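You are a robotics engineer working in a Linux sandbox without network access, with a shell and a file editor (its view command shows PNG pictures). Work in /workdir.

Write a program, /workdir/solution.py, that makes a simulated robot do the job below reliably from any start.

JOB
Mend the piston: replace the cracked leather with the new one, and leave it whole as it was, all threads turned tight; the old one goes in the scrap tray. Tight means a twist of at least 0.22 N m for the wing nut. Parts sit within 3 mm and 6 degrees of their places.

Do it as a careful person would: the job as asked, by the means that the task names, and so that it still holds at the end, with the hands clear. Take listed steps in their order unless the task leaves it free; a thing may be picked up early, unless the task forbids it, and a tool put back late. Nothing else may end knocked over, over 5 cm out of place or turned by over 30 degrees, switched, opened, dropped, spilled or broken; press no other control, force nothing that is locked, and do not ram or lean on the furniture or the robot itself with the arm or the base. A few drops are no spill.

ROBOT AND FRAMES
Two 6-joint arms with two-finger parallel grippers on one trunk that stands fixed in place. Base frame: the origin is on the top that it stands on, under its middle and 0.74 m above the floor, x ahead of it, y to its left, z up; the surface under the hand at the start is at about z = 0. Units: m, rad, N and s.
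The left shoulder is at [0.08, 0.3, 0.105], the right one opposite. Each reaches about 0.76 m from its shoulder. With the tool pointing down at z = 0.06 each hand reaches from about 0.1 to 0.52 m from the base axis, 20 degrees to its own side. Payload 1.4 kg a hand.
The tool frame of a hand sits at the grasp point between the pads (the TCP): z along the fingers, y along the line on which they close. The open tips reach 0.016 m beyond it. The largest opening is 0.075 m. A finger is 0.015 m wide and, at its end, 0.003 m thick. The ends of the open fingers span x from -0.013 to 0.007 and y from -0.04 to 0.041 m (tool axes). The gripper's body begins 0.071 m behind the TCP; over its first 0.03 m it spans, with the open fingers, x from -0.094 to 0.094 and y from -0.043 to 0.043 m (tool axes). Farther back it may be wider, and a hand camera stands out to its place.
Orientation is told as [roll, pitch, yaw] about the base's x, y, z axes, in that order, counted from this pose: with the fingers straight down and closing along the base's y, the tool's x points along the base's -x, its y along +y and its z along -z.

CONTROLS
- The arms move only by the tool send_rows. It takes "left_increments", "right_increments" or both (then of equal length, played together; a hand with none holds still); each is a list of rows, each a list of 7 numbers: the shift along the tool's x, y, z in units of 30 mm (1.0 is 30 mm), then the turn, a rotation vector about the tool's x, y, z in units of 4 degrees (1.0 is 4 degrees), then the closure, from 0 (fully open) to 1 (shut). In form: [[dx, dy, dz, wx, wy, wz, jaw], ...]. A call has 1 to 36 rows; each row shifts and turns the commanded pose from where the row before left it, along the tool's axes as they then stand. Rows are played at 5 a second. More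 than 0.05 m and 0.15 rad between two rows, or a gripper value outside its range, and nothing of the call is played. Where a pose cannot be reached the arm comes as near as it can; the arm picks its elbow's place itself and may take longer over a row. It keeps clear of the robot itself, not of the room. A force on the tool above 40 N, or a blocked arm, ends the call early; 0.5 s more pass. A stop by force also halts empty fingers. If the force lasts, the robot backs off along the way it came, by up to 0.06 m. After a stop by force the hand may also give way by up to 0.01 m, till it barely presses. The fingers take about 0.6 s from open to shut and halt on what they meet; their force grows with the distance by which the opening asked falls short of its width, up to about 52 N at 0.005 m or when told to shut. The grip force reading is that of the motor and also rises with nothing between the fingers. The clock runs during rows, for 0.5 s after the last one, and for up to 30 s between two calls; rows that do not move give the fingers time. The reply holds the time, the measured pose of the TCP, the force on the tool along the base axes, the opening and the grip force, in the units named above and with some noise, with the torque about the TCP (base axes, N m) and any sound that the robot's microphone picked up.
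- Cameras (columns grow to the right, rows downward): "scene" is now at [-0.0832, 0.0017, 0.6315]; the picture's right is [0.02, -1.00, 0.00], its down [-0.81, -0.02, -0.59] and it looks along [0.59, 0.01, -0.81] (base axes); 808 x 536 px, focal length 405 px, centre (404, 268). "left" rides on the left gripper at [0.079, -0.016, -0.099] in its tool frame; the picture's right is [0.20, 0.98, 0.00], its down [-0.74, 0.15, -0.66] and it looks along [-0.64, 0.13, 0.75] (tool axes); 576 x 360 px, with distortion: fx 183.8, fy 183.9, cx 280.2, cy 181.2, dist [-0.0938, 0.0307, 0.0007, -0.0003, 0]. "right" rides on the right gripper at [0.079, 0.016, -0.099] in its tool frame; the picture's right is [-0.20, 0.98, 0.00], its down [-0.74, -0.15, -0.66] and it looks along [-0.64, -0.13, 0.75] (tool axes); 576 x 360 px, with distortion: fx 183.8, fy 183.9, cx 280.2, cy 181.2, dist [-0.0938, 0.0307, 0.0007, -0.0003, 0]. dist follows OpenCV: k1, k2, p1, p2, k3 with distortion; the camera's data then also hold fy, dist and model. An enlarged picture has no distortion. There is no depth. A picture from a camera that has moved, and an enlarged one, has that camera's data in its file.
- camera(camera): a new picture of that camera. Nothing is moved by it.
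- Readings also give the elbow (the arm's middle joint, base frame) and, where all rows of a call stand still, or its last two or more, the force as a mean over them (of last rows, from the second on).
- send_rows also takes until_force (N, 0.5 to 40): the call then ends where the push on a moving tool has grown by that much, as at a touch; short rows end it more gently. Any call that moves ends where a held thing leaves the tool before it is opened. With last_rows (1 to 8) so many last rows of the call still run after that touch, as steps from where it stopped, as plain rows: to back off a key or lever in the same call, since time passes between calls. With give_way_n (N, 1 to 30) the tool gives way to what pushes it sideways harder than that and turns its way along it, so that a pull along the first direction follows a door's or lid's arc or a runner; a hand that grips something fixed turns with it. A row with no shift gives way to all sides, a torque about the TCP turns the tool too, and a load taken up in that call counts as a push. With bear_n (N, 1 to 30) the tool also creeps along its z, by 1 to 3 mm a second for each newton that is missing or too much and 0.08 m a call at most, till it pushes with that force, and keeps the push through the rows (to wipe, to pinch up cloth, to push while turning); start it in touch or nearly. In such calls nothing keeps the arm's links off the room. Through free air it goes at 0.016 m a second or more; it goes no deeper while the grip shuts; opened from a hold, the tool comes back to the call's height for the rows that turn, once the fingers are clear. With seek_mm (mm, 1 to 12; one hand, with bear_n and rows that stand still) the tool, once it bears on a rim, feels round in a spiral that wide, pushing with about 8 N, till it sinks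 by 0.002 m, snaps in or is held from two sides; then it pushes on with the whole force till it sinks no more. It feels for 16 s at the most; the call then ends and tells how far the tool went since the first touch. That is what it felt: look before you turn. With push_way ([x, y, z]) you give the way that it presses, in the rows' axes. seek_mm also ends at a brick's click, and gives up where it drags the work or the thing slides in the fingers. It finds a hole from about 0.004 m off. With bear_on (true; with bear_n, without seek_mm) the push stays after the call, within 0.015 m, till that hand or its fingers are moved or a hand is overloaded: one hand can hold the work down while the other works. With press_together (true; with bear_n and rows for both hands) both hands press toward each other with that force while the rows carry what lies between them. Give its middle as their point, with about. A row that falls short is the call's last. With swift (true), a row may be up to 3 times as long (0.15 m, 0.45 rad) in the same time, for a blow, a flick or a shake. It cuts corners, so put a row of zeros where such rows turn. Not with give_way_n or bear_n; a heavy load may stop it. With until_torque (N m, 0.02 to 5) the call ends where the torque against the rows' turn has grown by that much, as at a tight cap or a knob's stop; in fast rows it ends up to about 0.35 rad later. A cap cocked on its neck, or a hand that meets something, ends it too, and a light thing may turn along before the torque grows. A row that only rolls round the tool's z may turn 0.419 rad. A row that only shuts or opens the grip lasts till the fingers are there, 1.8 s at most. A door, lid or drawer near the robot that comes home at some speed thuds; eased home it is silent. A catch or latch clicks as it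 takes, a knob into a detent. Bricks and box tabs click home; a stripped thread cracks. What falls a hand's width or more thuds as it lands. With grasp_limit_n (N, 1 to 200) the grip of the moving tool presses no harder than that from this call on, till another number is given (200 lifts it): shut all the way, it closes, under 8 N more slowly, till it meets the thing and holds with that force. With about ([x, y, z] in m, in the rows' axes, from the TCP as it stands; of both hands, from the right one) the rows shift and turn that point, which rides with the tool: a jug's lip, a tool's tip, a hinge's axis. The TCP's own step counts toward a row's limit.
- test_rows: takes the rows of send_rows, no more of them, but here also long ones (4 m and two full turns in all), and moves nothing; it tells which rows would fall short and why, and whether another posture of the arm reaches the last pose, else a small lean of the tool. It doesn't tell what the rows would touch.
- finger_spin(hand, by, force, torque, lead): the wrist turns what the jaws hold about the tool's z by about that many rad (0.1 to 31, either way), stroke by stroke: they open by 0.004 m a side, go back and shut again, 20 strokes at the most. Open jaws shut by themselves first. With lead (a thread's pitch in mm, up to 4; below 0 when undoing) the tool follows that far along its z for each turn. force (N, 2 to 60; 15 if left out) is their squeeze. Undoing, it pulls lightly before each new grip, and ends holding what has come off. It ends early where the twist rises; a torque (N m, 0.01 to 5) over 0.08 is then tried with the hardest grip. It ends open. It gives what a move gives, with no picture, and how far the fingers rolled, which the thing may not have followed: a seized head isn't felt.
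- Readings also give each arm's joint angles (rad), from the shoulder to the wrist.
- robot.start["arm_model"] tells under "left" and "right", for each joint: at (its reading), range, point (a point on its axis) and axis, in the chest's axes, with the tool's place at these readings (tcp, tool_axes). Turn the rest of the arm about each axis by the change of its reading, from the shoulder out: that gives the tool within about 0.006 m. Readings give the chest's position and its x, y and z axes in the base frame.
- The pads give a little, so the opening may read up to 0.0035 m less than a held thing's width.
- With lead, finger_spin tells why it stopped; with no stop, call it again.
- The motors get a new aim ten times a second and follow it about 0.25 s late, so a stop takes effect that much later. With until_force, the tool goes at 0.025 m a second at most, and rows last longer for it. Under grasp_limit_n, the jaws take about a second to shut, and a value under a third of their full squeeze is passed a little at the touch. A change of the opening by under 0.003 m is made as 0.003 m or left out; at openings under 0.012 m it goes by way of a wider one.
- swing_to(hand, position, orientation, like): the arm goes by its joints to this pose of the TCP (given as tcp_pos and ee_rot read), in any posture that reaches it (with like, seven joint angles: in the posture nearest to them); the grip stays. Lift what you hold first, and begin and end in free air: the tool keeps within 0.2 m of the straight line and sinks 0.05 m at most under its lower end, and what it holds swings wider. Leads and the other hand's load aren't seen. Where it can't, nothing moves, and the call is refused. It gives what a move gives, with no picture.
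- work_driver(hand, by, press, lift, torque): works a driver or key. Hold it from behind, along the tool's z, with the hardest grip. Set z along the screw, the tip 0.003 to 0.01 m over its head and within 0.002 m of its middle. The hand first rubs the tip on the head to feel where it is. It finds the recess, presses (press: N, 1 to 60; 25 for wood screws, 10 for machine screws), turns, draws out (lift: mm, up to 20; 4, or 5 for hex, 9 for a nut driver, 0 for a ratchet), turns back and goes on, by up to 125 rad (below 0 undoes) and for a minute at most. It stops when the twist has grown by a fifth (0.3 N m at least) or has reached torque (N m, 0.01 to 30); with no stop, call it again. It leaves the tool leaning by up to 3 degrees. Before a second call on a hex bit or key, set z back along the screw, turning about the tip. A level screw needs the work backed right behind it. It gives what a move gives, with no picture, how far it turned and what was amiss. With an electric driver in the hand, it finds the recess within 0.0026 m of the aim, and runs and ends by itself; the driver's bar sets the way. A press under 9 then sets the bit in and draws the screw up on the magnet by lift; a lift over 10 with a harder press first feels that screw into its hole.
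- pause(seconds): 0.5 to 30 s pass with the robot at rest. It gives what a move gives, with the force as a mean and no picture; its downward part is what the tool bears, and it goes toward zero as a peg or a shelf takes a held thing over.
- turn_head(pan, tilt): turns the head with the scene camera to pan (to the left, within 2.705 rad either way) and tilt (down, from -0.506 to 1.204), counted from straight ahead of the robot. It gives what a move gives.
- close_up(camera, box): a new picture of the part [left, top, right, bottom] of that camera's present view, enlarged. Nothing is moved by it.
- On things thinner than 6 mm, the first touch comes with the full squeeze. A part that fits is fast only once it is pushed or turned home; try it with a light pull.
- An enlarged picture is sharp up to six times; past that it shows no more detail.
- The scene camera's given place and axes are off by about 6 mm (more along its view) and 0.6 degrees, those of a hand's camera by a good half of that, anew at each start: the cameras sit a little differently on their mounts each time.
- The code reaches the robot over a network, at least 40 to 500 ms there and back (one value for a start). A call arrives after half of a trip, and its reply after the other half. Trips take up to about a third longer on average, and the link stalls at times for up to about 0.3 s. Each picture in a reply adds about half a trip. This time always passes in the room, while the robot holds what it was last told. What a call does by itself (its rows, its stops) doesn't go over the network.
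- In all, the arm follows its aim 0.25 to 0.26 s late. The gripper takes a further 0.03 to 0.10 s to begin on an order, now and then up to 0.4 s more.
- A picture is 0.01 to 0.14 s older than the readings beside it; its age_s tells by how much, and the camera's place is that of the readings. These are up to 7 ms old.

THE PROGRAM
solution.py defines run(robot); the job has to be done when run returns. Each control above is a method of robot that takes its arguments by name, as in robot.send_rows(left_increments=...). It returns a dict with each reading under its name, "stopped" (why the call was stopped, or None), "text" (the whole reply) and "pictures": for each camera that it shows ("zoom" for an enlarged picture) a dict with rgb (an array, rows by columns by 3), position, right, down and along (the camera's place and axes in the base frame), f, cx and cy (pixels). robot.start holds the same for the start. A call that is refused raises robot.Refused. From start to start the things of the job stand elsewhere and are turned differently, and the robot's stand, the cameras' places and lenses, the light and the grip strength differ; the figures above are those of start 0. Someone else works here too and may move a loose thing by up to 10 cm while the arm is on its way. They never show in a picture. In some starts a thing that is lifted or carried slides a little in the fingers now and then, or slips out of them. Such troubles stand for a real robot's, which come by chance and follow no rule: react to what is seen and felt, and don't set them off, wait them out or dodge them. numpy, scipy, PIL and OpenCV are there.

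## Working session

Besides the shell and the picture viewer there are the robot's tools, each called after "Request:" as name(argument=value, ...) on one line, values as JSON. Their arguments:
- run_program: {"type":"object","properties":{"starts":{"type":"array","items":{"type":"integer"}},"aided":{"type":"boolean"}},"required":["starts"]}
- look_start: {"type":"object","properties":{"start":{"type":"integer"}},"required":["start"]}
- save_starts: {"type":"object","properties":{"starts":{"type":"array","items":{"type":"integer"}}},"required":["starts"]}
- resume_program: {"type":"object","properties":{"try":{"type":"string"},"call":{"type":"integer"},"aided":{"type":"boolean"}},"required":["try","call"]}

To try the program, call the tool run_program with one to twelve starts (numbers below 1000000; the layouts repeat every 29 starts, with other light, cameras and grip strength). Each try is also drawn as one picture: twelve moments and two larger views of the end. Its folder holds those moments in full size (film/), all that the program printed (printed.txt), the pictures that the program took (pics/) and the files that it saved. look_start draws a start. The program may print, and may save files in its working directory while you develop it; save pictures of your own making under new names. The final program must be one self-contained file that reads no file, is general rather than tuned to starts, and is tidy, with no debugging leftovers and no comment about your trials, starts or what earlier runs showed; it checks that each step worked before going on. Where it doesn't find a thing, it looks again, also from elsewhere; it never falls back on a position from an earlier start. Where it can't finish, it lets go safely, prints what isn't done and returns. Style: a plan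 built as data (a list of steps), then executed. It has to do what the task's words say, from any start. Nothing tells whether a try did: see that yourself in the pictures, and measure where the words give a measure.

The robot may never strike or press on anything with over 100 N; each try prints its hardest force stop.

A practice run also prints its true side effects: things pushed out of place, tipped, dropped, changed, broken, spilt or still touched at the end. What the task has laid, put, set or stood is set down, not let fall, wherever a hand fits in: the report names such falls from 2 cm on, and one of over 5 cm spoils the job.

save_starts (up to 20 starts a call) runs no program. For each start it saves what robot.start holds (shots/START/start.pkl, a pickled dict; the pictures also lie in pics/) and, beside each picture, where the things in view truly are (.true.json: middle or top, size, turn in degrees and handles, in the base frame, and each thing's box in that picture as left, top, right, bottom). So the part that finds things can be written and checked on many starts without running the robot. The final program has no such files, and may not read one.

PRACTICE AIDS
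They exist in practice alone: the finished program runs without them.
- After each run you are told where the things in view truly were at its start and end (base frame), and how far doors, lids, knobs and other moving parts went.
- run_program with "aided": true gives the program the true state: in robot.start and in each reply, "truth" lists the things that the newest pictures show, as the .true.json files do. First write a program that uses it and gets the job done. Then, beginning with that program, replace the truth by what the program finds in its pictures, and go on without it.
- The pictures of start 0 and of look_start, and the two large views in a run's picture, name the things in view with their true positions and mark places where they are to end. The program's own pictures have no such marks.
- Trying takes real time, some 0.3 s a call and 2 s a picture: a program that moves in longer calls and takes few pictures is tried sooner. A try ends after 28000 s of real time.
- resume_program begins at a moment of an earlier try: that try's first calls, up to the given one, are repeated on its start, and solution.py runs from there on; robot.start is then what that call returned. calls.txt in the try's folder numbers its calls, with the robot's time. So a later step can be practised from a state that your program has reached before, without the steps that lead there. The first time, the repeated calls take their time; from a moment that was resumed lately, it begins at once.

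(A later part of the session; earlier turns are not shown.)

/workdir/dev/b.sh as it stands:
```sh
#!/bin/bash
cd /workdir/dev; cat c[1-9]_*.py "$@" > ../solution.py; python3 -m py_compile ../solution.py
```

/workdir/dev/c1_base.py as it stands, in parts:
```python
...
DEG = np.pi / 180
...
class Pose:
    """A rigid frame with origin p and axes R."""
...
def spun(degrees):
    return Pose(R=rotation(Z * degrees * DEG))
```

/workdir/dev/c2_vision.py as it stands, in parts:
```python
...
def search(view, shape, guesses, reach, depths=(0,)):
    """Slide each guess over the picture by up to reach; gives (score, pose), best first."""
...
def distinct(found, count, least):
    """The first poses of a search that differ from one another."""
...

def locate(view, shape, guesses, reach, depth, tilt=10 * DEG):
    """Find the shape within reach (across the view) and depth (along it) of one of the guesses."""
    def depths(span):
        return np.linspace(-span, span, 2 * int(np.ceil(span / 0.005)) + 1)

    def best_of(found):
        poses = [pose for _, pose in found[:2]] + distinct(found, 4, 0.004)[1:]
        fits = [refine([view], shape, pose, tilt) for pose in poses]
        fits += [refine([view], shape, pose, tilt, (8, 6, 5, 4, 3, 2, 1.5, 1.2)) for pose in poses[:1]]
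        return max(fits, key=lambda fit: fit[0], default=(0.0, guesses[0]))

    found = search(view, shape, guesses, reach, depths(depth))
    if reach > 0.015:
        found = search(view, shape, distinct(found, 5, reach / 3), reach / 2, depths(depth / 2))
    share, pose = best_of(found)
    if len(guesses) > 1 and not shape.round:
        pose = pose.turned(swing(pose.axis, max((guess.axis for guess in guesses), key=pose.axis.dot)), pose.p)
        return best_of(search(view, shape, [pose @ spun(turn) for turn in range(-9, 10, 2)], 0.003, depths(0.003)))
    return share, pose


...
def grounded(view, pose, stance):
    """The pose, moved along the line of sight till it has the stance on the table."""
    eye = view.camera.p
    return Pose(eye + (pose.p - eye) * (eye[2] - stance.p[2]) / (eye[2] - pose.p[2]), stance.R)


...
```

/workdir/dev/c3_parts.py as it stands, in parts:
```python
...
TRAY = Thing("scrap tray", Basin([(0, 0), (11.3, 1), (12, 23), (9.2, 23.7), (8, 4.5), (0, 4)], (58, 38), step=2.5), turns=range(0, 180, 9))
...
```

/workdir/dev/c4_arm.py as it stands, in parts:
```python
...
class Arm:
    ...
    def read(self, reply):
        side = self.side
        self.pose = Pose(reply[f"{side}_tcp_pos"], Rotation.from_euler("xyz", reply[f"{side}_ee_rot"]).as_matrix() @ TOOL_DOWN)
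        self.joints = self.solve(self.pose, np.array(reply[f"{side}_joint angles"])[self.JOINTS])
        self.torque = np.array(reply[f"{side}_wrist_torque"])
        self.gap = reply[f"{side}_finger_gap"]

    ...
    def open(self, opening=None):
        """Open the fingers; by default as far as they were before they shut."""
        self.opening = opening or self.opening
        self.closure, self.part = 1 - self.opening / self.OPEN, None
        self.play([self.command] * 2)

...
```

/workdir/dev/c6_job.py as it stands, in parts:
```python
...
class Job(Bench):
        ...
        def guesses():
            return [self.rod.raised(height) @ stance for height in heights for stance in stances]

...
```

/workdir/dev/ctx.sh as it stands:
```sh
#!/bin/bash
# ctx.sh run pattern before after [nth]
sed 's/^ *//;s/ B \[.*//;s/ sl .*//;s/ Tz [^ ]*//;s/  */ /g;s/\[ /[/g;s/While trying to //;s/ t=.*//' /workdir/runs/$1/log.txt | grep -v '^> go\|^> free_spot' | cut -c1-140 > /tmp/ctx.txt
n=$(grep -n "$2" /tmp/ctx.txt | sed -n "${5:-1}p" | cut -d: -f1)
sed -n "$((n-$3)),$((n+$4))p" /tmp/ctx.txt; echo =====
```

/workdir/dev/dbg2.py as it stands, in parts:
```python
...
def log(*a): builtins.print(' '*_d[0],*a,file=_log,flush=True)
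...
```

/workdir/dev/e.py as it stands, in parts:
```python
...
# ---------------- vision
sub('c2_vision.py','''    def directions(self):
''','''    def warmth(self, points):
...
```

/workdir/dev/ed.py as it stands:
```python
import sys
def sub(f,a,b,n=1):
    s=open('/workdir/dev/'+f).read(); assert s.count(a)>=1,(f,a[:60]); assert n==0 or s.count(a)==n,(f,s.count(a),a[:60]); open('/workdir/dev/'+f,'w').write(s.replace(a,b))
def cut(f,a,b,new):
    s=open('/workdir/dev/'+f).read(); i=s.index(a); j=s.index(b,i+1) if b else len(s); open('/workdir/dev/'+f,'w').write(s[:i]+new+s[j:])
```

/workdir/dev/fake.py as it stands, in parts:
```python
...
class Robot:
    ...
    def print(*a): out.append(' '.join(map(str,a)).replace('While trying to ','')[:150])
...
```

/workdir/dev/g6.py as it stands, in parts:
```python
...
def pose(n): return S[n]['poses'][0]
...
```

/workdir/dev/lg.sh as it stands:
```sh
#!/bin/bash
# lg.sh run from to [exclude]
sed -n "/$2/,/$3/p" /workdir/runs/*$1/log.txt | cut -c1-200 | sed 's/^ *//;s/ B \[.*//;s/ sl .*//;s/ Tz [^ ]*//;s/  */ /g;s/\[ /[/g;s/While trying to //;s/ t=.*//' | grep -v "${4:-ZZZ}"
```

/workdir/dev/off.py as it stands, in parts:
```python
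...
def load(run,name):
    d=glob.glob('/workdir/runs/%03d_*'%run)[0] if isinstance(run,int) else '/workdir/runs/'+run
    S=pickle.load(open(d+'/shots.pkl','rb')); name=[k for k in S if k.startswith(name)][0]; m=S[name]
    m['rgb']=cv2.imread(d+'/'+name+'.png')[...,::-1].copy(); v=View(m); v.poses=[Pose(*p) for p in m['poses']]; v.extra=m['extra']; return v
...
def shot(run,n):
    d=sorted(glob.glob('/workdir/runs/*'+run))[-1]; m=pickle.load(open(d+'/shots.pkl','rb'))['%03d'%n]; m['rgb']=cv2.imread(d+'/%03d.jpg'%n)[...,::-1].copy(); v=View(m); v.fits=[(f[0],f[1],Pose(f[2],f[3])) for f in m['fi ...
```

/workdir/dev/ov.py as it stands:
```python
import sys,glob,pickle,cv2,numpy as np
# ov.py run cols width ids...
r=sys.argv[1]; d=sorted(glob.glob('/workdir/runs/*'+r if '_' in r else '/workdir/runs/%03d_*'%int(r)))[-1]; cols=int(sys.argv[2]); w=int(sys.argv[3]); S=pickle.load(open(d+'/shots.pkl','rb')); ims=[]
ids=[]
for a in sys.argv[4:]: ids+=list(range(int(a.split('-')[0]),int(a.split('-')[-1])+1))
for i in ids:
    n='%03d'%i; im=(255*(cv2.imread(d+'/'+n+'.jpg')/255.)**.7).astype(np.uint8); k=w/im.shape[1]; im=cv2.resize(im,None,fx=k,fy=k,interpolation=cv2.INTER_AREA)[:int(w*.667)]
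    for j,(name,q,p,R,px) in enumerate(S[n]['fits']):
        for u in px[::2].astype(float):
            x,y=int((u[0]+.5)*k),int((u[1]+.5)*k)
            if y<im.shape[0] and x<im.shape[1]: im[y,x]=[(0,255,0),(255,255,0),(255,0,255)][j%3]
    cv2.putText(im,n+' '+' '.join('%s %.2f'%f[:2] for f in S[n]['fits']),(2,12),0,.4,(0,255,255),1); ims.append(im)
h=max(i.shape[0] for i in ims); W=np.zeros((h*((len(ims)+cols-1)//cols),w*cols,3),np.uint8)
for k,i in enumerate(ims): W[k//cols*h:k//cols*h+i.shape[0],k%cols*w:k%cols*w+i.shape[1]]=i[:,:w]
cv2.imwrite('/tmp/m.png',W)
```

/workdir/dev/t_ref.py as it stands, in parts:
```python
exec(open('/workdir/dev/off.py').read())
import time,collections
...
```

View /workdir/runs/045_start126/film.png

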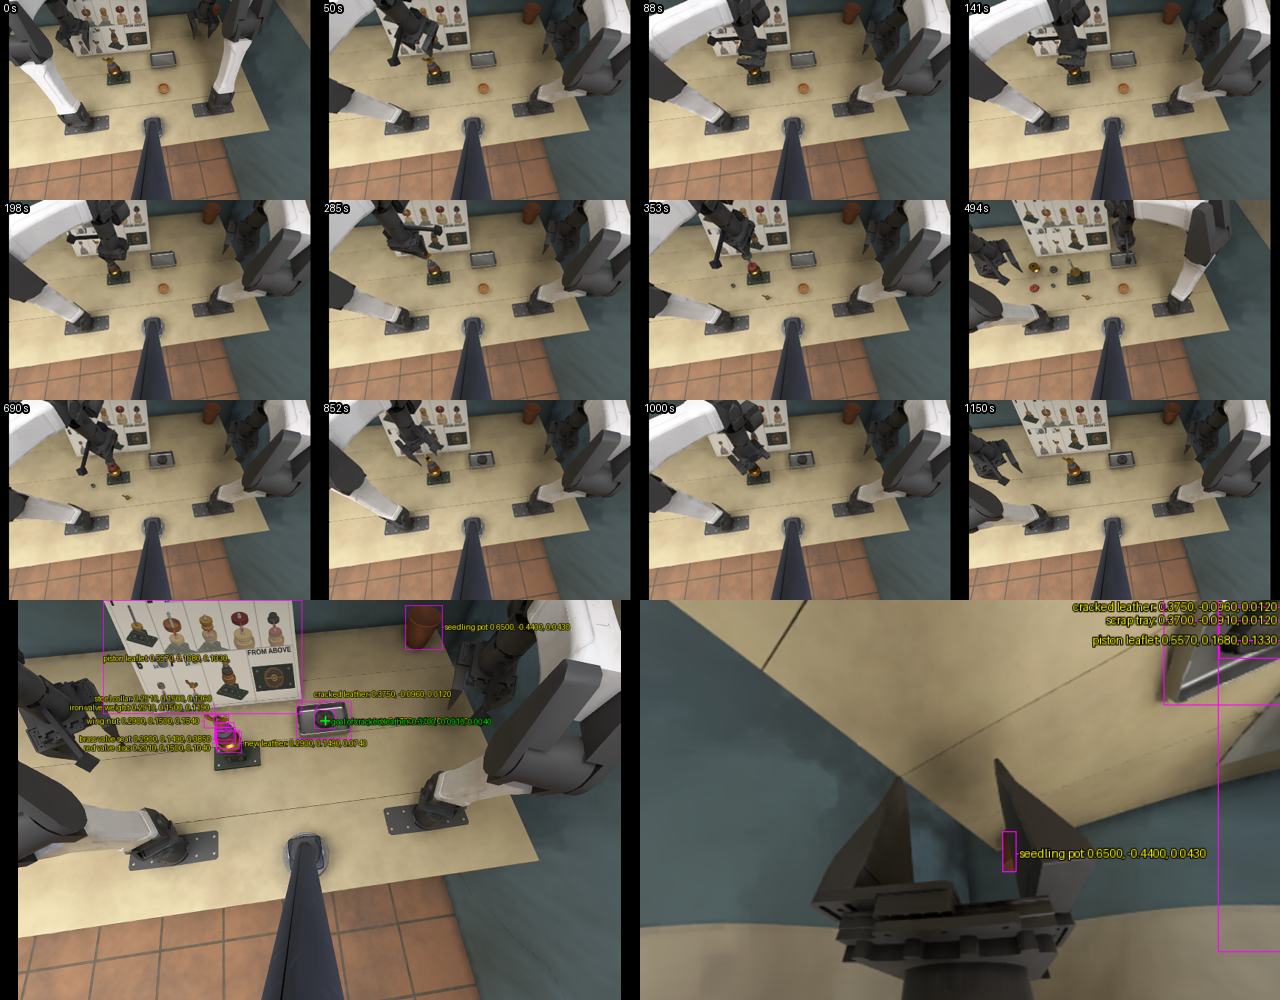

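```bash
cd /workdir && python3 - <<'E'
import json,collections,glob
d=collections.defaultdict(list)
for n in range(29):
    seen={}
    for f in glob.glob(f'shots/{n}/pics/*.true.json'):
        for t in json.load(open(f))['things']: seen[t['name']]=t
    for k,t in seen.items(): d[k].append(t['centre'][:2])
import numpy as np
for k,v in d.items():
    v=np.array(v); print(k,len(v),v.min(0).round(2),v.max(0).round(2))
E
cd dev && ./b.sh dbg2.py && (python3 fake.py "range(0,15)" > /tmp/f1.txt 2>&1 & python3 fake.py "range(15,29)" > /tmp/f2.txt 2>&1; wait); cat /tmp/f1.txt /tmp/f2.txt | awk '{print $2}' | sort | uniq -c
```

```text
     29 OKTraceback (most recent call last):
  File "<stdin>", line 7, in <module>
KeyError: 'centre'
```

```bash
cd /workdir && python3 - <<'E'
import json,collections,glob
d=collections.defaultdict(list)
for n in range(29):
    seen={}
    for f in glob.glob(f'shots/{n}/pics/*.true.json'):
        for t in json.load(open(f))['things']: seen[t['name']]=t
    for k,t in seen.items(): d[k].append((t.get('centre') or t.get('top') or [9,9])[:2])
import numpy as np
for k,v in d.items():
    v=np.array(v); print(k,len(v),v.min(0).round(2),v.max(0).round(2))
E
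```

```text
new leather 29 [ 0.1  -0.09] [0.4  0.26]
brass valve seat 29 [ 0.19 -0.05] [0.29 0.15]
red valve disc 29 [ 0.19 -0.05] [0.29 0.15]
iron valve weight 29 [ 0.19 -0.05] [0.29 0.15]
steel collar 27 [ 0.19 -0.05] [0.29 0.15]
wing nut 29 [ 0.19 -0.05] [0.29 0.15]
cracked leather 29 [ 0.19 -0.05] [0.29 0.15]
scrap 29 [ 0.23 -0.31] [ 0.37 -0.05]
piston leaflet 29 [ 0.48 -0.03] [0.62 0.32]
scrap tray 29 [ 0.23 -0.31] [ 0.37 -0.05]
seedling pot 29 [ 0.55 -0.64] [ 0.65 -0.44]
```

Request:
run_program(starts=[150,152,162,163,168,171,173,159])

```text
start 150: the program ran to its end; ended at 1452 s after 733 calls; force stops 0; side effects: none; picture: runs/046_start150/film.png
truly, at the start (base frame, m): new leather middle [0.255, 0.073, 0.008], turned 143.0 degrees; brass valve seat middle [0.29, -0.05, 0.084], turned -90.0 degrees; red valve disc middle [0.29, -0.05, 0.104], turned -90.0 degrees; iron valve weight middle [0.29, -0.05, 0.119], turned -90.0 degrees; steel collar middle [0.29, -0.05, 0.136], turned -90.0 degrees; wing nut middle [0.29, -0.05, 0.154], turned -90.0 degrees; cracked leather middle [0.29, -0.05, 0.073], turned -90.0 degrees; scrap top [0.25, -0.314, 0.004], turned -135.0 degrees; scrap tray middle [0.25, -0.314, 0.012], turned -135.0 degrees; piston leaflet middle [0.559, -0.028, 0.133], turned -84.0 degrees; seedling pot middle [0.65, -0.64, 0.043], turned 0.0 degrees
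truly, at the end (base frame, m): new leather middle [0.29, -0.049, 0.074], turned 168.0 degrees; brass valve seat middle [0.29, -0.05, 0.085], turned -89.0 degrees; red valve disc middle [0.289, -0.05, 0.104], turned -105.0 degrees; iron valve weight middle [0.291, -0.05, 0.119], turned -96.0 degrees; steel collar middle [0.29, -0.05, 0.136], turned -104.0 degrees; wing nut middle [0.29, -0.05, 0.154], turned -18.0 degrees; cracked leather middle [0.248, -0.314, 0.012], turned 58.0 degrees; scrap top [0.25, -0.314, 0.004], turned -135.0 degrees; scrap tray middle [0.25, -0.314, 0.012], turned -135.0 degrees
The piston is mended.

start 152: the program ran to its end; ended at 1359 s after 696 calls; force stops 0; side effects: none; picture: runs/046_start152/film.png
truly, at the start (base frame, m): new leather middle [0.19, 0.122, 0.008], turned 153.0 degrees; brass valve seat middle [0.29, 0.15, 0.084], turned -90.0 degrees; red valve disc middle [0.29, 0.15, 0.104], turned -90.0 degrees; iron valve weight middle [0.29, 0.15, 0.119], turned -90.0 degrees; steel collar middle [0.29, 0.15, 0.136], turned -90.0 degrees; wing nut middle [0.29, 0.15, 0.154], turned -90.0 degrees; cracked leather middle [0.29, 0.15, 0.073], turned -90.0 degrees; scrap top [0.298, -0.054, 0.004], turned -7.0 degrees; piston leaflet middle [0.539, 0.209, 0.133], turned -89.0 degrees; scrap tray middle [0.298, -0.054, 0.012], turned -7.0 degrees; seedling pot middle [0.65, -0.44, 0.043], turned 0.0 degrees
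truly, at the end (base frame, m): 
While trying to set the valve weight aside: the fingers did not close on the part.
The piston is mended.

start 162: the program ran to its end; ended at 1469 s after 721 calls; force stops 0; side effects: none; picture: runs/046_start162/film.png
truly, at the start (base frame, m): new leather middle [0.309, 0.077, 0.008], turned 80.0 degrees; brass valve seat middle [0.19, 0.15, 0.084], turned -90.0 degrees; red valve disc middle [0.19, 0.15, 0.104], turned -90.0 degrees; iron valve weight middle [0.19, 0.15, 0.119], turned -90.0 degrees; steel collar middle [0.19, 0.15, 0.136], turned -90.0 degrees; wing nut middle [0.19, 0.15, 0.154], turned -90.0 degrees; cracked leather middle [0.19, 0.15, 0.073], turned -90.0 degrees; scrap top [0.27, -0.1, 0.004], turned -90.0 degrees; piston leaflet middle [0.509, 0.223, 0.133], turned -87.0 degrees; seedling pot middle [0.55, -0.44, 0.043], turned 0.0 degrees; scrap tray middle [0.27, -0.1, 0.012], turned -90.0 degrees
truly, at the end (base frame, m): new leather middle [0.19, 0.15, 0.074], turned 67.0 degrees; brass valve seat middle [0.19, 0.15, 0.085], turned -151.0 degrees; red valve disc middle [0.19, 0.15, 0.104], turned -77.0 degrees; iron valve weight middle [0.19, 0.15, 0.119], turned -94.0 degrees; steel collar middle [0.191, 0.15, 0.136], turned 179.0 degrees; wing nut middle [0.19, 0.15, 0.154], turned -111.0 degrees; cracked leather middle [0.277, -0.103, 0.012], turned 74.0 degrees; scrap top [0.27, -0.105, 0.004], turned -90.0 degrees; piston leaflet middle [0.509, 0.223, 0.133], turned -87.0 degrees; seedling pot middle [0.55, -0.44, 0.043], turned 0.0 degrees; scrap tray middle [0.27, -0.105, 0.012], turned -90.0 degrees
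While trying to fit the collar: the collar is not where it was expected.
The piston is mended.

start 163: the program ran to its end; ended at 1255 s after 657 calls; force stops 0; side effects: none; picture: runs/046_start163/film.png
truly, at the start (base frame, m): new leather middle [0.102, 0.046, 0.008], turned -42.0 degrees; brass valve seat middle [0.29, 0.15, 0.084], turned -90.0 degrees; red valve disc middle [0.29, 0.15, 0.104], turned -90.0 degrees; iron valve weight middle [0.29, 0.15, 0.119], turned -90.0 degrees; steel collar middle [0.29, 0.15, 0.136], turned -90.0 degrees; wing nut middle [0.29, 0.15, 0.154], turned -90.0 degrees; cracked leather middle [0.29, 0.15, 0.073], turned -90.0 degrees; scrap top [0.37, -0.1, 0.004], turned -90.0 degrees; piston leaflet middle [0.497, 0.32, 0.133], turned -100.0 degrees; scrap tray middle [0.37, -0.1, 0.012], turned -90.0 degrees; seedling pot middle [0.65, -0.44, 0.043], turned 0.0 degrees
truly, at the end (base frame, m): 
The piston is mended.

start 168: the program ran to its end; ended at 1492 s after 790 calls; force stops 0; side effects: none; picture: runs/046_start168/film.png
truly, at the start (base frame, m): new leather middle [0.145, -0.003, 0.008], turned 90.0 degrees; brass valve seat middle [0.29, 0.15, 0.084], turned -90.0 degrees; red valve disc middle [0.29, 0.15, 0.104], turned -90.0 degrees; iron valve weight middle [0.29, 0.15, 0.119], turned -90.0 degrees; steel collar middle [0.29, 0.15, 0.136], turned -90.0 degrees; wing nut middle [0.29, 0.15, 0.154], turned -90.0 degrees; cracked leather middle [0.29, 0.15, 0.073], turned -90.0 degrees; scrap top [0.37, -0.1, 0.004], turned -90.0 degrees; piston leaflet middle [0.475, 0.319, 0.133], turned -100.0 degrees; scrap tray middle [0.37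, -0.1, 0.012], turned -90.0 degrees; seedling pot middle [0.65, -0.44, 0.043], turned 0.0 degrees
truly, at the end (base frame, m): 
While trying to put the cracked leather in the scrap tray: the scrap tray is not where it was expected.
While trying to put the cracked leather in the scrap tray: the scrap tray is not where it was expected.
While trying to put the cracked leather in the scrap tray: the scrap tray is not where it was expected.
While trying to put the cracked leather in the scrap tray: the scrap tray is not where it was expected.
While trying to put the cracked leather in the scrap tray: the scrap tray is not where it was expected.
The piston is mended.

start 171: the program ran to its end; ended at 1247 s after 699 calls; force stops 0; side effects: none; picture: runs/046_start171/film.png
truly, at the start (base frame, m): new leather middle [0.116, -0.086, 0.008], turned 56.0 degrees; brass valve seat middle [0.24, 0.15, 0.084], turned -90.0 degrees; red valve disc middle [0.24, 0.15, 0.104], turned -90.0 degrees; iron valve weight middle [0.24, 0.15, 0.119], turned -90.0 degrees; wing nut middle [0.24, 0.15, 0.154], turned -90.0 degrees; cracked leather middle [0.24, 0.15, 0.073], turned -90.0 degrees; scrap top [0.32, -0.1, 0.004], turned -90.0 degrees; piston leaflet middle [0.533, 0.179, 0.133], turned -83.0 degrees; scrap tray middle [0.32, -0.1, 0.012], turned -90.0 degrees; seedling pot middle [0.6, -0.44, 0.043], turned 0.0 degrees
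truly, at the end (base frame, m): new leather middle [0.24, 0.15, 0.074], turned -179.0 degrees; brass valve seat middle [0.241, 0.15, 0.085], turned -91.0 degrees; red valve disc middle [0.24, 0.15, 0.104], turned -91.0 degrees; iron valve weight middle [0.241, 0.15, 0.119], turned -16.0 degrees; steel collar middle [0.241, 0.15, 0.136], turned -90.0 degrees; wing nut middle [0.24, 0.15, 0.154], turned -109.0 degrees; cracked leather middle [0.321, -0.098, 0.012], turned 60.0 degrees; scrap top [0.32, -0.097, 0.004], turned -90.0 degrees; scrap tray middle [0.32, -0.097, 0.012], turned -90.0 degrees; piston leaflet middle [0.533, 0.179, 0.133], turned -83.0 degrees; seedling pot middle [0.6, -0.44, 0.043], turned 0.0 degrees
The piston is mended.

start 173: the program ran to its end; ended at 1431 s after 692 calls; force stops 0; side effects: none; picture: runs/046_start173/film.png
truly, at the start (base frame, m): new leather middle [0.151, 0.089, 0.008], turned 153.0 degrees; brass valve seat middle [0.29, 0.15, 0.084], turned -90.0 degrees; red valve disc middle [0.29, 0.15, 0.104], turned -90.0 degrees; iron valve weight middle [0.29, 0.15, 0.119], turned -90.0 degrees; steel collar middle [0.29, 0.15, 0.136], turned -90.0 degrees; wing nut middle [0.29, 0.15, 0.154], turned -90.0 degrees; cracked leather middle [0.29, 0.15, 0.073], turned -90.0 degrees; scrap top [0.37, -0.1, 0.004], turned -90.0 degrees; piston leaflet middle [0.526, 0.202, 0.133], turned -89.0 degrees; scrap tray middle [0.37, -0.1, 0.012], turned -90.0 degrees; seedling pot middle [0.65, -0.44, 0.043], turned 0.0 degrees
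truly, at the end (base frame, m): new leather middle [0.29, 0.149, 0.074], turned -158.0 degrees; brass valve seat middle [0.29, 0.15, 0.085], turned -90.0 degrees; red valve disc middle [0.291, 0.15, 0.104], turned -91.0 degrees; iron valve weight middle [0.291, 0.15, 0.119], turned -94.0 degrees; steel collar middle [0.29, 0.15, 0.136], turned -94.0 degrees; wing nut middle [0.29, 0.15, 0.154], turned -108.0 degrees; cracked leather middle [0.371, -0.097, 0.012], turned 57.0 degrees; scrap top [0.37, -0.094, 0.004], turned -90.0 degrees; piston leaflet middle [0.526, 0.202, 0.133], turned -89.0 degrees; scrap tray middle [0.37, -0.094, 0.012], turned -90.0 degrees; seedling pot middle [0.65, -0.44, 0.043], turned 0.0 degrees
While trying to turn the wing nut tight: the fingers did not close on the part.
The piston is mended.

start 159: the program ran to its end; ended at 1279 s after 672 calls; force stops 0; side effects: none; picture: runs/046_start159/film.png
truly, at the start (base frame, m): new leather middle [0.132, 0.185, 0.008], turned 47.0 degrees; brass valve seat middle [0.29, 0.15, 0.084], turned -90.0 degrees; red valve disc middle [0.29, 0.15, 0.104], turned -90.0 degrees; iron valve weight middle [0.29, 0.15, 0.119], turned -90.0 degrees; steel collar middle [0.29, 0.15, 0.136], turned -90.0 degrees; wing nut middle [0.29, 0.15, 0.154], turned -90.0 degrees; cracked leather middle [0.29, 0.15, 0.073], turned -90.0 degrees; scrap top [0.228, -0.113, 0.004], turned 69.0 degrees; piston leaflet middle [0.586, 0.305, 0.133], turned -100.0 degrees; scrap tray middle [0.228, -0.113, 0.012], turned 69.0 degrees; seedling pot middle [0.65, -0.44, 0.043], turned 0.0 degrees
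truly, at the end (base frame, m): new leather middle [0.291, 0.15, 0.074], turned 148.0 degrees; brass valve seat middle [0.291, 0.15, 0.085], turned -76.0 degrees; red valve disc middle [0.291, 0.15, 0.104], turned -90.0 degrees; iron valve weight middle [0.291, 0.15, 0.119], turned -90.0 degrees; steel collar middle [0.291, 0.15, 0.136], turned -91.0 degrees; wing nut middle [0.29, 0.15, 0.154], turned -106.0 degrees; cracked leather middle [0.23, -0.114, 0.012], turned 32.0 degrees; scrap top [0.228, -0.121, 0.004], turned 69.0 degrees; scrap tray middle [0.228, -0.121, 0.012], turned 69.0 degrees; piston leaflet middle [0.586, 0.305, 0.133], turned -100.0 degrees; seedling pot middle [0.65, -0.44, 0.043], turned 0.0 degrees
The piston is mended.
```

```bash
cd /workdir/dev && ./lg.sh 046_start168 '> scrap' '> fit new' '^> go' | cut -c1-130 | head -70
```

```text
> scrap
mv l 30 P[250 389 160] err [-5. -2. -1.] 0.5 F [1.7 -0.4 1.3] gap 71.6
mv r 18 P[361 -100 104] err [2.9 0.7 1.8] 0.5 F [-1. -1.4 -1.9] gap 33.2
see 068 tray 0.52 at [389.5 -121.8 -40.1] d [-18. -25.7 -40.3] ax [3. 4.4]
mv r 33 P[395 -124 19] err [-0.8 -4.6 1.1] 1.2 F [-1.4 0.2 2.4] gap 33.2
see 069 tray 0.41 at [370.6 -120.2 -22.8] d [-1.7 17.6 18.6] ax [1.2 -1.3]
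!!! put the cracked leather in the scrap tray: the scrap tray is not where it was expected.
> recover
mv r 6 P[394 -129 62] err [1.6 -0.1 -3.3] 0.5 F [-0.9 0.5 -1. ] gap 33.2
> scrap
> find scrap tray
mv r 19 P[310 -165 140] err [-1.3 1.1 -0.7] 0.7 F [1.6 0.8 0.8] gap 33.2
see 071 tray 0.52 at [367.9 -109.7 0.2] d [-2.7 1.9 3.6] ax [-0.2 0.1]
see 072 tray 0.48 at [368.8 -106.7 -3.3] d [5.8 -3.7 -7.9] ax [-0.1 -0.6]
see 073 tray 0.49 at [367. -111.2 2.9] d [-3.2 3.7 3.3] ax [-0.8 -0.9]
see 075 tray 0.63 at [365.6 -100.2 1.6] d [1.2 12.3 15.1] ax [-0.2 -0.9]
see 076 tray 0.64 at [365.5 -100.2 1.7] d [1.1 12.1 14.9] ax [-0.2 -0.9]
see 077 tray 0.72 at [376.9 -100.8 -11.6] d [0.7 1.8 2.7] ax [-0. -0.9]
see 078 tray 0.57 at [373.5 -102.9 -7.2] d [-3.8 12.4 18.3] ax [-0.6 -1.3]
< find P[368 -99 1]
mv r 16 P[362 -98 105] err [1. 1.8 0.3] 0.6 F [-2. -2.5 -0.7] gap 33.2
see 079 tray 0.49 at [391.4 -125. -42.2] d [-22.8 -27.2 -42.5] ax [1.9 5.3]
mv r 33 P[397 -128 17] err [-3.3 -3.9 3. ] 1.1 F [-2. -1.4 2. ] gap 33.2
see 080 tray 0.35 at [372. -124.7 -27.3] d [-2.5 17.9 16.4] ax [-1.2 -7.8]
!!! put the cracked leather in the scrap tray: the scrap tray is not where it was expected.
> recover
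mv r 6 P[393 -132 62] err [1.3 1. -2.4] 0.7 F [0.4 -0.5 -1.1] gap 33.2
> scrap
> find scrap tray
mv r 19 P[312 -167 140] err [0.5 0.5 -3.7] 0.4 F [1.2 0.9 -0.3] gap 33.2
see 082 tray 0.50 at [367.7 -110.6 3.6] d [-2.7 1.6 3.3] ax [0.1 0.1]
see 083 tray 0.50 at [368.4 -108.9 2.4] d [2.3 -1.7 -1.9] ax [0.6 1. ]
see 084 tray 0.48 at [369. -108.4 1. ] d [1.1 3.2 1.5] ax [1.3 -1.1]
see 086 tray 0.71 at [366.8 -99.1 1.6] d [0.5 9.2 11.1] ax [-0.2 -0.5]
see 087 tray 0.70 at [366.8 -99.1 1.5] d [0.6 9.6 11.5] ax [-0.4 -0.6]
see 088 tray 0.72 at [377. -99.4 -10.4] d [0.1 -1.1 -1.3] ax [-0.3 -1. ]
see 089 tray 0.69 at [366.8 -99.1 1.5] d [0.6 10.2 12.4] ax [-0.4 -0.6]
< find P[369 -98 0]
mv r 16 P[363 -97 104] err [3.4 2.5 -0.8] 0.6 F [-2.2 -3.2 -1.3] gap 33.2
see 090 tray 0.58 at [391.7 -121.5 -42.1] d [-20.6 -26.1 -42.4] ax [1.3 10.8]
mv r 33 P[397 -124 17] err [-2.1 -2.2 3.2] 0.6 F [-0.5 0.1 2. ] gap 33.2
see 091 tray 0.36 at [376.4 -123.7 -19.3] d [-4.5 10.5 25.1] ax [0. -3.9]
!!! put the cracked leather in the scrap tray: the scrap tray is not where it was expected.
> recover
mv r 6 P[395 -126 62] err [0.7 0.7 -0.9] 0.4 F [-0.7 -0.3 -1.6] gap 33.2
> scrap
> find scrap tray
mv r 19 P[312 -164 140] err [-0.9 -1.1 -2.2] 0.3 F [1.5 0.2 0.3] gap 33.2
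see 093 tray 0.51 at [369.6 -108.6 -0.1] d [-2.6 2.5 4.1] ax [0.3 0.2]
see 094 tray 0.51 at [369.5 -108.7 0.1] d [-2.6 2.8 4. ] ax [-0. -0.3]
see 095 tray 0.51 at [370.8 -106.6 -2.6] d [1.4 2.1 -2.6] ax [-3.4 -1.1]
see 097 tray 0.68 at [367. -99.2 1.3] d [0.1 7.4 8.5] ax [0. -0.4]
see 098 tray 0.68 at [366.7 -99. 1.6] d [3.2 16.6 21.2] ax [-0.8 -1.5]
see 099 tray 0.70 at [366.8 -99. 1.6] d [0.5 8.3 9.9] ax [-0.4 -0.5]
see 100 tray 0.69 at [366.4 -98.9 2. ] d [1.5 6.9 11.2] ax [0.7 0.7]
< find P[368 -99 1]
mv r 16 P[362 -98 105] err [2.4 2.6 -1.2] 0.6 F [-1.4 -1.1 -0.4] gap 33.2
see 101 tray 0.51 at [392.5 -121.5 -41.4] d [-19.5 -27.5 -41.8] ax [3.8 5.4]
mv r 33 P[398 -124 18] err [-1.4 -1.3 2.6] 0.8 F [-0.3 0.1 3.2] gap 33.2
see 102 tray 0.38 at [371.5 -113.8 -25.2] d [4. 20.2 18.5] ax [-0.4 -4.9]
!!! put the cracked leather in the scrap tray: the scrap tray is not where it was expected.
> recover
mv r 6 P[396 -126 62] err [1.3 0.2 -1.8] 0.3 F [0.2 0.4 -1.2] gap 33.2
> scrap
> find scrap tray
mv r 19 P[313 -164 140] err [0.7 1.2 -1.7] 0.3 F [2.1 0.5 0.6] gap 33.2
see 104 tray 0.51 at [371.3 -105.5 -5.3] d [-0.4 -0.1 0.3] ax [-0.1 0.1]
see 105 tray 0.51 at [369.6 -108.4 -0.1] d [0.3 -0.2 0.1] ax [-0.1 0.3]
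see 107 tray 0.69 at [378.5 -99.3 -11.6] d [2.3 5.4 7.1] ax [-0.7 -1.8]
see 108 tray 0.72 at [378.4 -99.3 -11.6] d [2.1 4.8 6.5] ax [-0.7 -1.7]
```

```bash
cd /workdir/dev && ./lg.sh 046_start159 '> scrap' '> fit new' '^> go' | cut -c1-130 | head -40; ./ctx.sh 046_start152 'did not close' 10 12; ./ctx.sh 046_start173 'did not close' 8 3; ./ctx.sh 046_start162 'not where' 4 10
```

```text
> scrap
mv l 26 P[250 389 160] err [-3.4 -4.5 -2.7] 0.8 F [1.7 0. 0.6] gap 71.9
mv r 17 P[218 -107 108] err [-3.4 1.2 -5.6] 0.9 F [0.4 -0.2 0.6] gap 32.8
see 067 tray 0.69 at [226.9 -122.8 0.7] d [-10.1 -13.4 -1. ] ax [2.1 2.4]
mv r 5 P[224 -123 61] err [1.3 -1.8 -1.5] 0.9 F [0.3 2.1 0.3] gap 32.8
see 068 tray 0.69 at [227.4 -121.6 -0.7] d [1.4 0.1 -1.3] ax [0.1 -2.5]
> set_down right P[225 -122 19] 0.064
mv r 5 P[225 -122 37] err [-0. 0.1 0. ] 0.3 F [0.5 -0.3 0.6] gap 32.8
mv r 1 P[225 -122 34] err [0.6 -0.8 -0.6] 0.3 F [-0.1 0.7 0.2] gap 32.8
mv r 1 P[225 -122 31] err [0.2 0.5 -0.2] 0.2 F [0.1 0.1 1.8] gap 32.8
mv r 1 P[225 -122 28] err [0.5 -0.7 0.3] 0.3 F [-0.2 -0.3 0.6] gap 32.8
mv r 1 P[225 -122 25] err [0.5 1. -0.6] 0.3 F [-0.1 0.8 1.1] gap 32.8
mv r 1 P[225 -122 22] err [0.5 0. 0.4] 0.3 F [0.2 0.2 1.1] gap 32.8
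mv r 1 P[225 -122 19] err [-0.6 0.7 0.2] 0.3 F [0.8 -0.3 2.1] gap 32.8
mv r 1 P[225 -122 16] err [0.5 -0.3 2.9] 0.1 F [-0.1 0.7 4.1] gap 32.8
mv r 2 P[225 -122 13] err [-0.2 0.5 6.1] 0.3 F [-1.4 -1. 8.6] gap 32.8
mv r 1 P[225 -121 19] err [0.7 -0.5 -0.1] 0.1 F [-2. -0.5 0.9] gap 32.8
mv r 5 P[228 -118 60] err [0.7 1.9 1.8] 0.5 F [0.5 0.9 -0.5] gap 63.8
see 069 old 0.59 at [230.6 -121.3 18.5] d [-2.5 0.9 -0.2] ax [2.5 -2. ]
see 070 tray 0.70 at [228.2 -129.1 0.3] d [-6.8 -3.3 0.8] ax [-0.2 2.6]
> fit new leather
> lift_off valve weight
mv l 21 P[287 146 198] err [1.9 -0.4 0.9] 1.0 F [-2. 0.1 0.1] gap 54.7
see 045 rod5 0.83 at [293.4 144.5 157.9] d [2. 0.2 -0. ] ax [0.1 0.1]
mv l 6 P[291 146 147] err [-0.3 1.9 2. ] 0.5 F [-0.2 -0.7 0.9] gap 54.7
see 046 rod5 0.81 at [292.4 145.9 157.7] d [-1. 1.5 -0.1] ax [0.1 -0.1]
mv l 1 P[290 148 140] err [-0.3 0.2 1.7] 0.2 F [0.2 0.2 1.2] gap 54.7
see 047 rod5 0.80 at [292.1 145.9 157.9] d [-0.3 0. 0.1] ax [0. -0.]
mv l 1 P[290 148 141] err [0.5 0.7 -3.3] 0.3 F [-0.6 -0.5 1.6] gap 54.7
see 048 rod5 0.80 at [291.9 145.8 157.6] d [-0.2 -0.1 -0.3] ax [0. -0.]
shut gap 39.2 35.0
!!! set the valve weight aside: the fingers did not close on the part.
> recover
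mv l 8 P[288 147 193] err [2.1 -1.8 1.8] 0.6 F [-0.3 0.4 -0.3] gap 55.4
> set_aside valve weight
> lift_off valve weight
mv l 3 P[288 148 198] err [2.3 -2. 0.5] 0.6 F [0.5 0.6 -0.9] gap 55.4
see 049 rod5 0.78 at [293.9 145.5 158.2] d [2. -0.3 0.5] ax [0.1 0.3]
mv l 6 P[292 147 147] err [-1.6 0.4 0.5] 0.6 F [2. -0.8 1.5] gap 55.4
see 050 rod5 0.76 at [292.3 145.9 158. ] d [-1.6 0.3 -0.1] ax [0. -0.1]
mv l 1 P[290 147 141] err [0.3 -0.1 0.6] 0.4 F [1. -1.5 1.1] gap 55.4
see 051 rod5 0.76 at [292.2 146.3 157.9] d [-0.2 0.5 -0.1] ax [0.1 0.2]
shut gap 26.6 34.0
mv l 14 P[290 148 210] err [0.5 -3.4 0.5] 1.1 F [-2. 0.8 -2.5] gap 26.6
=====
mv l 1 P[295 151 162] err [-4.4 1.9 -1.2] 1.2 F [0.9 -3.4 1.9] gap 23.0
mv l 1 P[295 151 162] err [-4.2 1.8 -1. ] 1.6 F [-1.9 -0.7 -1.9] gap 23.0
> grasp_nut -1.92 1.222 0.1424
mv l 24 P[294 148 157] err [-0.7 -0. -0.7] 0.3 F [1.3 -1.8 1.5] gap 74.6
see 171 rod7 0.80 at [293.8 148.6 155. ] d [-0.2 0.5 0.1] ax [-0.3 0.1]
see 171 nut 0.57 at [293.6 148.3 145.6] d [-0.6 -0.4 0.3] ax [-0.3 -0.1]
mv l 10 P[292 149 158] err [1.5 -0.3 0.8] 0.9 F [-1.2 1.5 -1.1] gap 74.6
shut gap 33.9 36.4
!!! turn the wing nut tight: the fingers did not close on the part.
> recover
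mv l 5 P[293 148 193] err [-0.1 -1.7 -0.6] 0.2 F [0.3 0.4 -0.9] gap 74.9
> tighten
=====
> fit collar
> pick_up left collar .
mv l 20 P[259 322 66] err [3.7 -2.8 0.1] 0.4 F [-0.1 -0.3 0.4] gap 48.1
see 136 collar 0.25 at [267.6 317.6 41.5] d [5.1 1.1 41.5] ax [8.5 0.6]
!!! fit the collar: the collar is not where it was expected.
> recover
> fit collar
> find collar
mv l 8 P[179 357 140] err [1.8 0.1 -0.7] 0.1 F [-0.3 -0.8 -0.6] gap 48.1
see 138 collar 0.87 at [336.3 258.7 -5.7] d [-23.7 12.4 23. ] ax [1.3 0.5]
see 139 collar 0.49 at [269.8 223. 15.8] d [0.5 -1.6 2.4] ax [-0.8 0.6]
see 140 collar 0.49 at [264.8 225.9 20.1] d [0.9 1.9 -2.2] ax [-7.1 6.6]
see 141 collar 0.50 at [289.5 267.6 -5.8] d [19.6 -24.4 0.4] ax [-1.2 1.3]
< find P[336 259 -6]
> pick_up left collar .
=====
```

```bash
cd /workdir/dev && python3 ov.py 046_start168 3 576 68 69 79 71 75 77 && cp /tmp/m.png /tmp/m1.png; python3 ov.py 046_start159 3 576 67 68 70; ./lg.sh 046_start168 'see 108 tray' '> fit new' '^> go' | cut -c1-130 | grep -v '^mv r 1 ' | head -20; grep -h 'see.* tray' ../runs/04[56]*/log.txt | awk '{print $4}' | sort | awk '{a[NR]=$1} END{print NR,a[1],a[int(NR*.1)],a[int(NR*.25)],a[int(NR/2)],a[NR]}'
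```

```text
see 108 tray 0.72 at [378.4 -99.3 -11.6] d [2.1 4.8 6.5] ax [-0.7 -1.7]
see 109 tray 0.70 at [378.6 -99.3 -11.8] d [1.8 3.8 5. ] ax [-1. -1.6]
see 110 tray 0.73 at [378.5 -99.5 -11.6] d [0.8 1.8 2.4] ax [-0.7 -1.3]
< find P[369 -98 0]
mv r 16 P[363 -97 104] err [1.3 0.1 -1. ] 0.4 F [-2.2 -1.8 -0.5] gap 33.2
see 111 tray 0.52 at [390. -120.2 -38.9] d [-19.4 -23.4 -39. ] ax [2.3 6.2]
mv r 33 P[395 -123 20] err [-1.8 1.6 -0. ] 0.4 F [-1.2 0.4 0.2] gap 33.2
see 112 tray 0.42 at [373.6 -121.7 -21.4] d [-4.2 14.2 18.9] ax [2.5 2. ]
!!! put the cracked leather in the scrap tray: the scrap tray is not where it was expected.
> recover
mv r 6 P[394 -121 62] err [-0. 0.5 2.1] 0.5 F [-1.2 -1.2 -1.7] gap 33.2
> scrap
> find scrap tray
mv r 19 P[311 -163 140] err [-2.3 -1.5 -0.2] 0.6 F [1.1 0.3 0.3] gap 33.2
see 114 tray 0.51 at [370. -108.5 0.1] d [-2.5 2. 3.5] ax [0. 0.3]
see 115 tray 0.48 at [371.2 -106.3 -2.6] d [-0.5 0.9 1.1] ax [-0.1 0. ]
see 116 tray 0.48 at [370. -108.3 0.8] d [-1.7 3.2 2.9] ax [1.1 -1.2]
see 118 tray 0.72 at [367.3 -98.7 1.6] d [0.4 8.8 10.5] ax [-0.4 -0.6]
see 119 tray 0.73 at [378.6 -99.2 -11.8] d [1.4 2.3 3.1] ax [-1.2 -1.4]
see 120 tray 0.71 at [367.2 -98.7 1.6] d [0.4 9. 10.8] ax [-0.5 -0.6]
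184 0.26 0.49 0.63 0.70 0.89
```

View /tmp/m1.png

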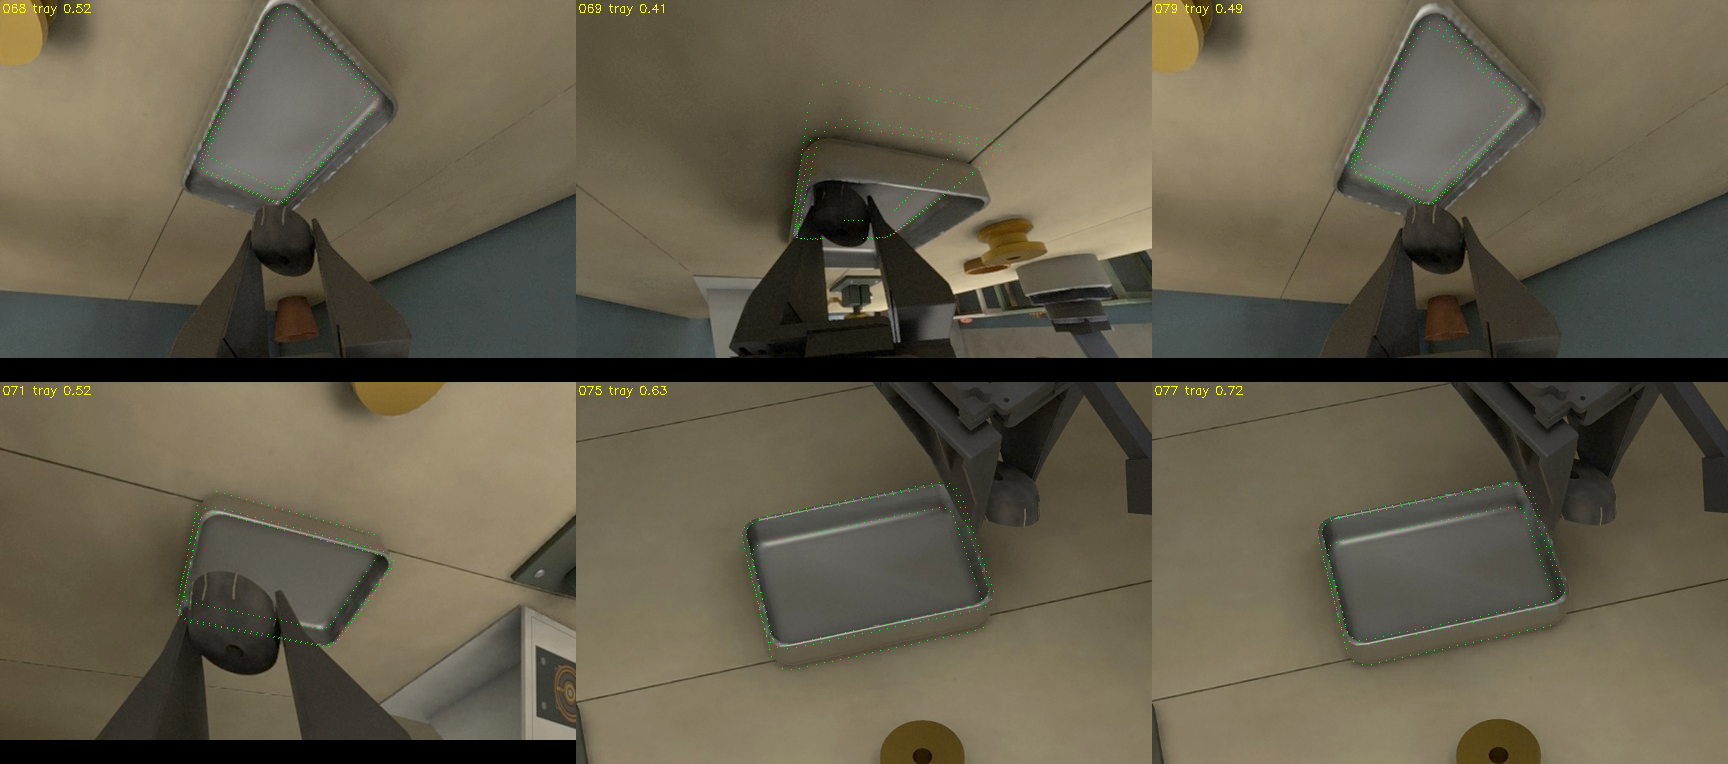

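View /tmp/m.png

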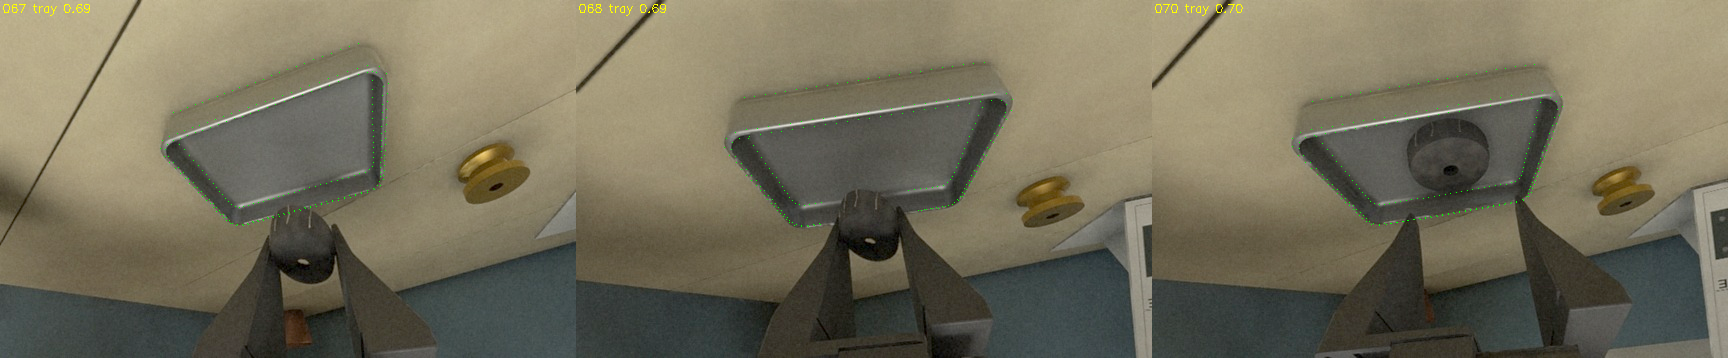

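```bash
cd /workdir/dev && python3 - <<'E'
from ed import *
sub('c2_vision.py','''def locate(view, shape, guesses, reach, depth, tilt=10 * DEG):
    """Find the shape within reach (across the view) and depth (along it) of one of the guesses."""
    def depths(span):
        return np.linspace(-span, span, 2 * int(np.ceil(span / 0.005)) + 1)
''','''def locate(view, shape, guesses, reach, depth, tilt=10 * DEG, rise=np.inf):
    """Find the shape within reach (across the view), depth (along it) and rise (upward) of one of the guesses."""
    def near(poses, across, along):
        found = search(view, shape, poses, across, np.linspace(-along, along, 2 * int(np.ceil(along / 0.005)) + 1))
        return [(score, pose) for score, pose in found if abs(pose.p[2] - guesses[0].p[2]) < rise]
''')
sub('c2_vision.py','''    found = search(view, shape, guesses, reach, depths(depth))
''','''    found = near(guesses, reach, depth)
''')
sub('c2_vision.py','''search(view, shape, distinct(found, 5, reach / 3), reach / 2, depths(depth / 2))''','''near(distinct(found, 5, reach / 3), reach / 2, depth / 2)''')
sub('c2_vision.py','''search(view, shape, [pose @ spun(turn) for turn in range(-9, 10, 2)], 0.003, depths(0.003))''','''near([pose @ spun(turn) for turn in range(-9, 10, 2)], 0.003, 0.003)''')
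E
cat > t_tray.py <<'E'
exec(open('/workdir/dev/off.py').read())
import re,time
for r in sorted(glob.glob('/workdir/runs/04[56]_*')):
    L=open(r+'/log.txt').read(); r=r.split('/')[-1]
    L=L[L.index('> scrap'):]
    ids=[int(x) for x in re.findall(r'see (\d+) tray',L)][:1]+([79,90,101,111] if '168' in r else [])
    g=shot(r,[int(x) for x in re.findall(r'see (\d+) tray',open('/workdir/runs/'+r+'/log.txt').read())][0]); 
    head=g.fits[0][2]; head=grounded(g,head,Pose(R=head.R))
    for n in ids:
        v=shot(r,n); o=[]
        for rise in (np.inf,0.02):
            t=time.time(); q,p=locate(v,TRAY.shape,[head@spun(t) for t in (-8,0,8)],0.035,0.035,rise=rise); o.append('%.2f %s t%.0f'%(q,((p.p-head.p)*1e3).round(),time.time()-t))
        print(r,n,'logged %.2f'%v.fits[0][1],*o,flush=True)
E
python3 t_tray.py
```

```text
045_start126 69 logged 0.79 0.80 [5. 6. 7.] t1 0.80 [5. 6. 7.] t1
045_start127 69 logged 0.65 0.66 [-12.   1.   1.] t1 0.66 [-12.   1.   1.] t1
045_start129 68 logged 0.73 0.73 [-4.  6.  4.] t1 0.73 [-4.  6.  4.] t1
045_start131 68 logged 0.77 0.76 [-2. -5.  3.] t1 0.76 [-2. -5.  3.] t1
045_start132 70 logged 0.52 0.54 [  6. -33.   2.] t1 0.54 [  6. -33.   2.] t1
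045_start135 65 logged 0.62 0.62 [  3. -19.   1.] t1 0.62 [  3. -19.   1.] t1
045_start136 76 logged 0.76 0.78 [2. 2. 5.] t1 0.78 [2. 2. 5.] t1
045_start138 78 logged 0.73 0.72 [ 9. -4. -2.] t1 0.72 [ 9. -4. -2.] t1
045_start140 80 logged 0.65 0.76 [ 4.  2. -2.] t1 0.76 [ 4.  2. -2.] t1
045_start141 73 logged 0.81 0.83 [1. 7. 6.] t1 0.83 [1. 7. 6.] t1
045_start143 74 logged 0.79 0.79 [-12.  12.   1.] t1 0.79 [-12.  12.   1.] t1
045_start144 69 logged 0.70 0.63 [ 5. 10.  2.] t1 0.63 [ 5. 10.  2.] t1
046_start150 73 logged 0.72 0.72 [-12.  -6.   1.] t1 0.72 [-12.  -6.   1.] t1
046_start152 74 logged 0.73 0.51 [  2.  32. -14.] t1 0.51 [  2.  32. -14.] t1
046_start159 67 logged 0.69 0.62 [  5. -15.   1.] t1 0.62 [  5. -15.   1.] t1
046_start162 71 logged 0.76 0.76 [ 8. -3.  3.] t1 0.76 [ 8. -3.  3.] t1
046_start163 67 logged 0.73 0.73 [ 6. 18. 12.] t1 0.73 [ 6. 18. 12.] t1
046_start168 68 logged 0.52 0.53 [ 24. -22. -41.] t1 0.65 [ 7. -7.  0.] t1
046_start168 79 logged 0.49 0.48 [ 24. -22. -41.] t1 0.51 [ 17.  -6. -22.] t1
046_start168 90 logged 0.58 0.59 [ 25. -21. -42.] t1 0.55 [ 19.  -4. -17.] t1
046_start168 101 logged 0.51 0.51 [ 26. -21. -41.] t1 0.60 [15. -6. -8.] t1
046_start168 111 logged 0.52 0.55 [ 23. -19. -39.] t1 0.48 [ 20.  -5. -17.] t1
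046_start171 67 logged 0.61 0.62 [-3. -3. -1.] t1 0.62 [-3. -3. -1.] t1
046_start173 68 logged 0.61 0.67 [-7. 15.  1.] t1 0.67 [-7. 15.  1.] t1
```

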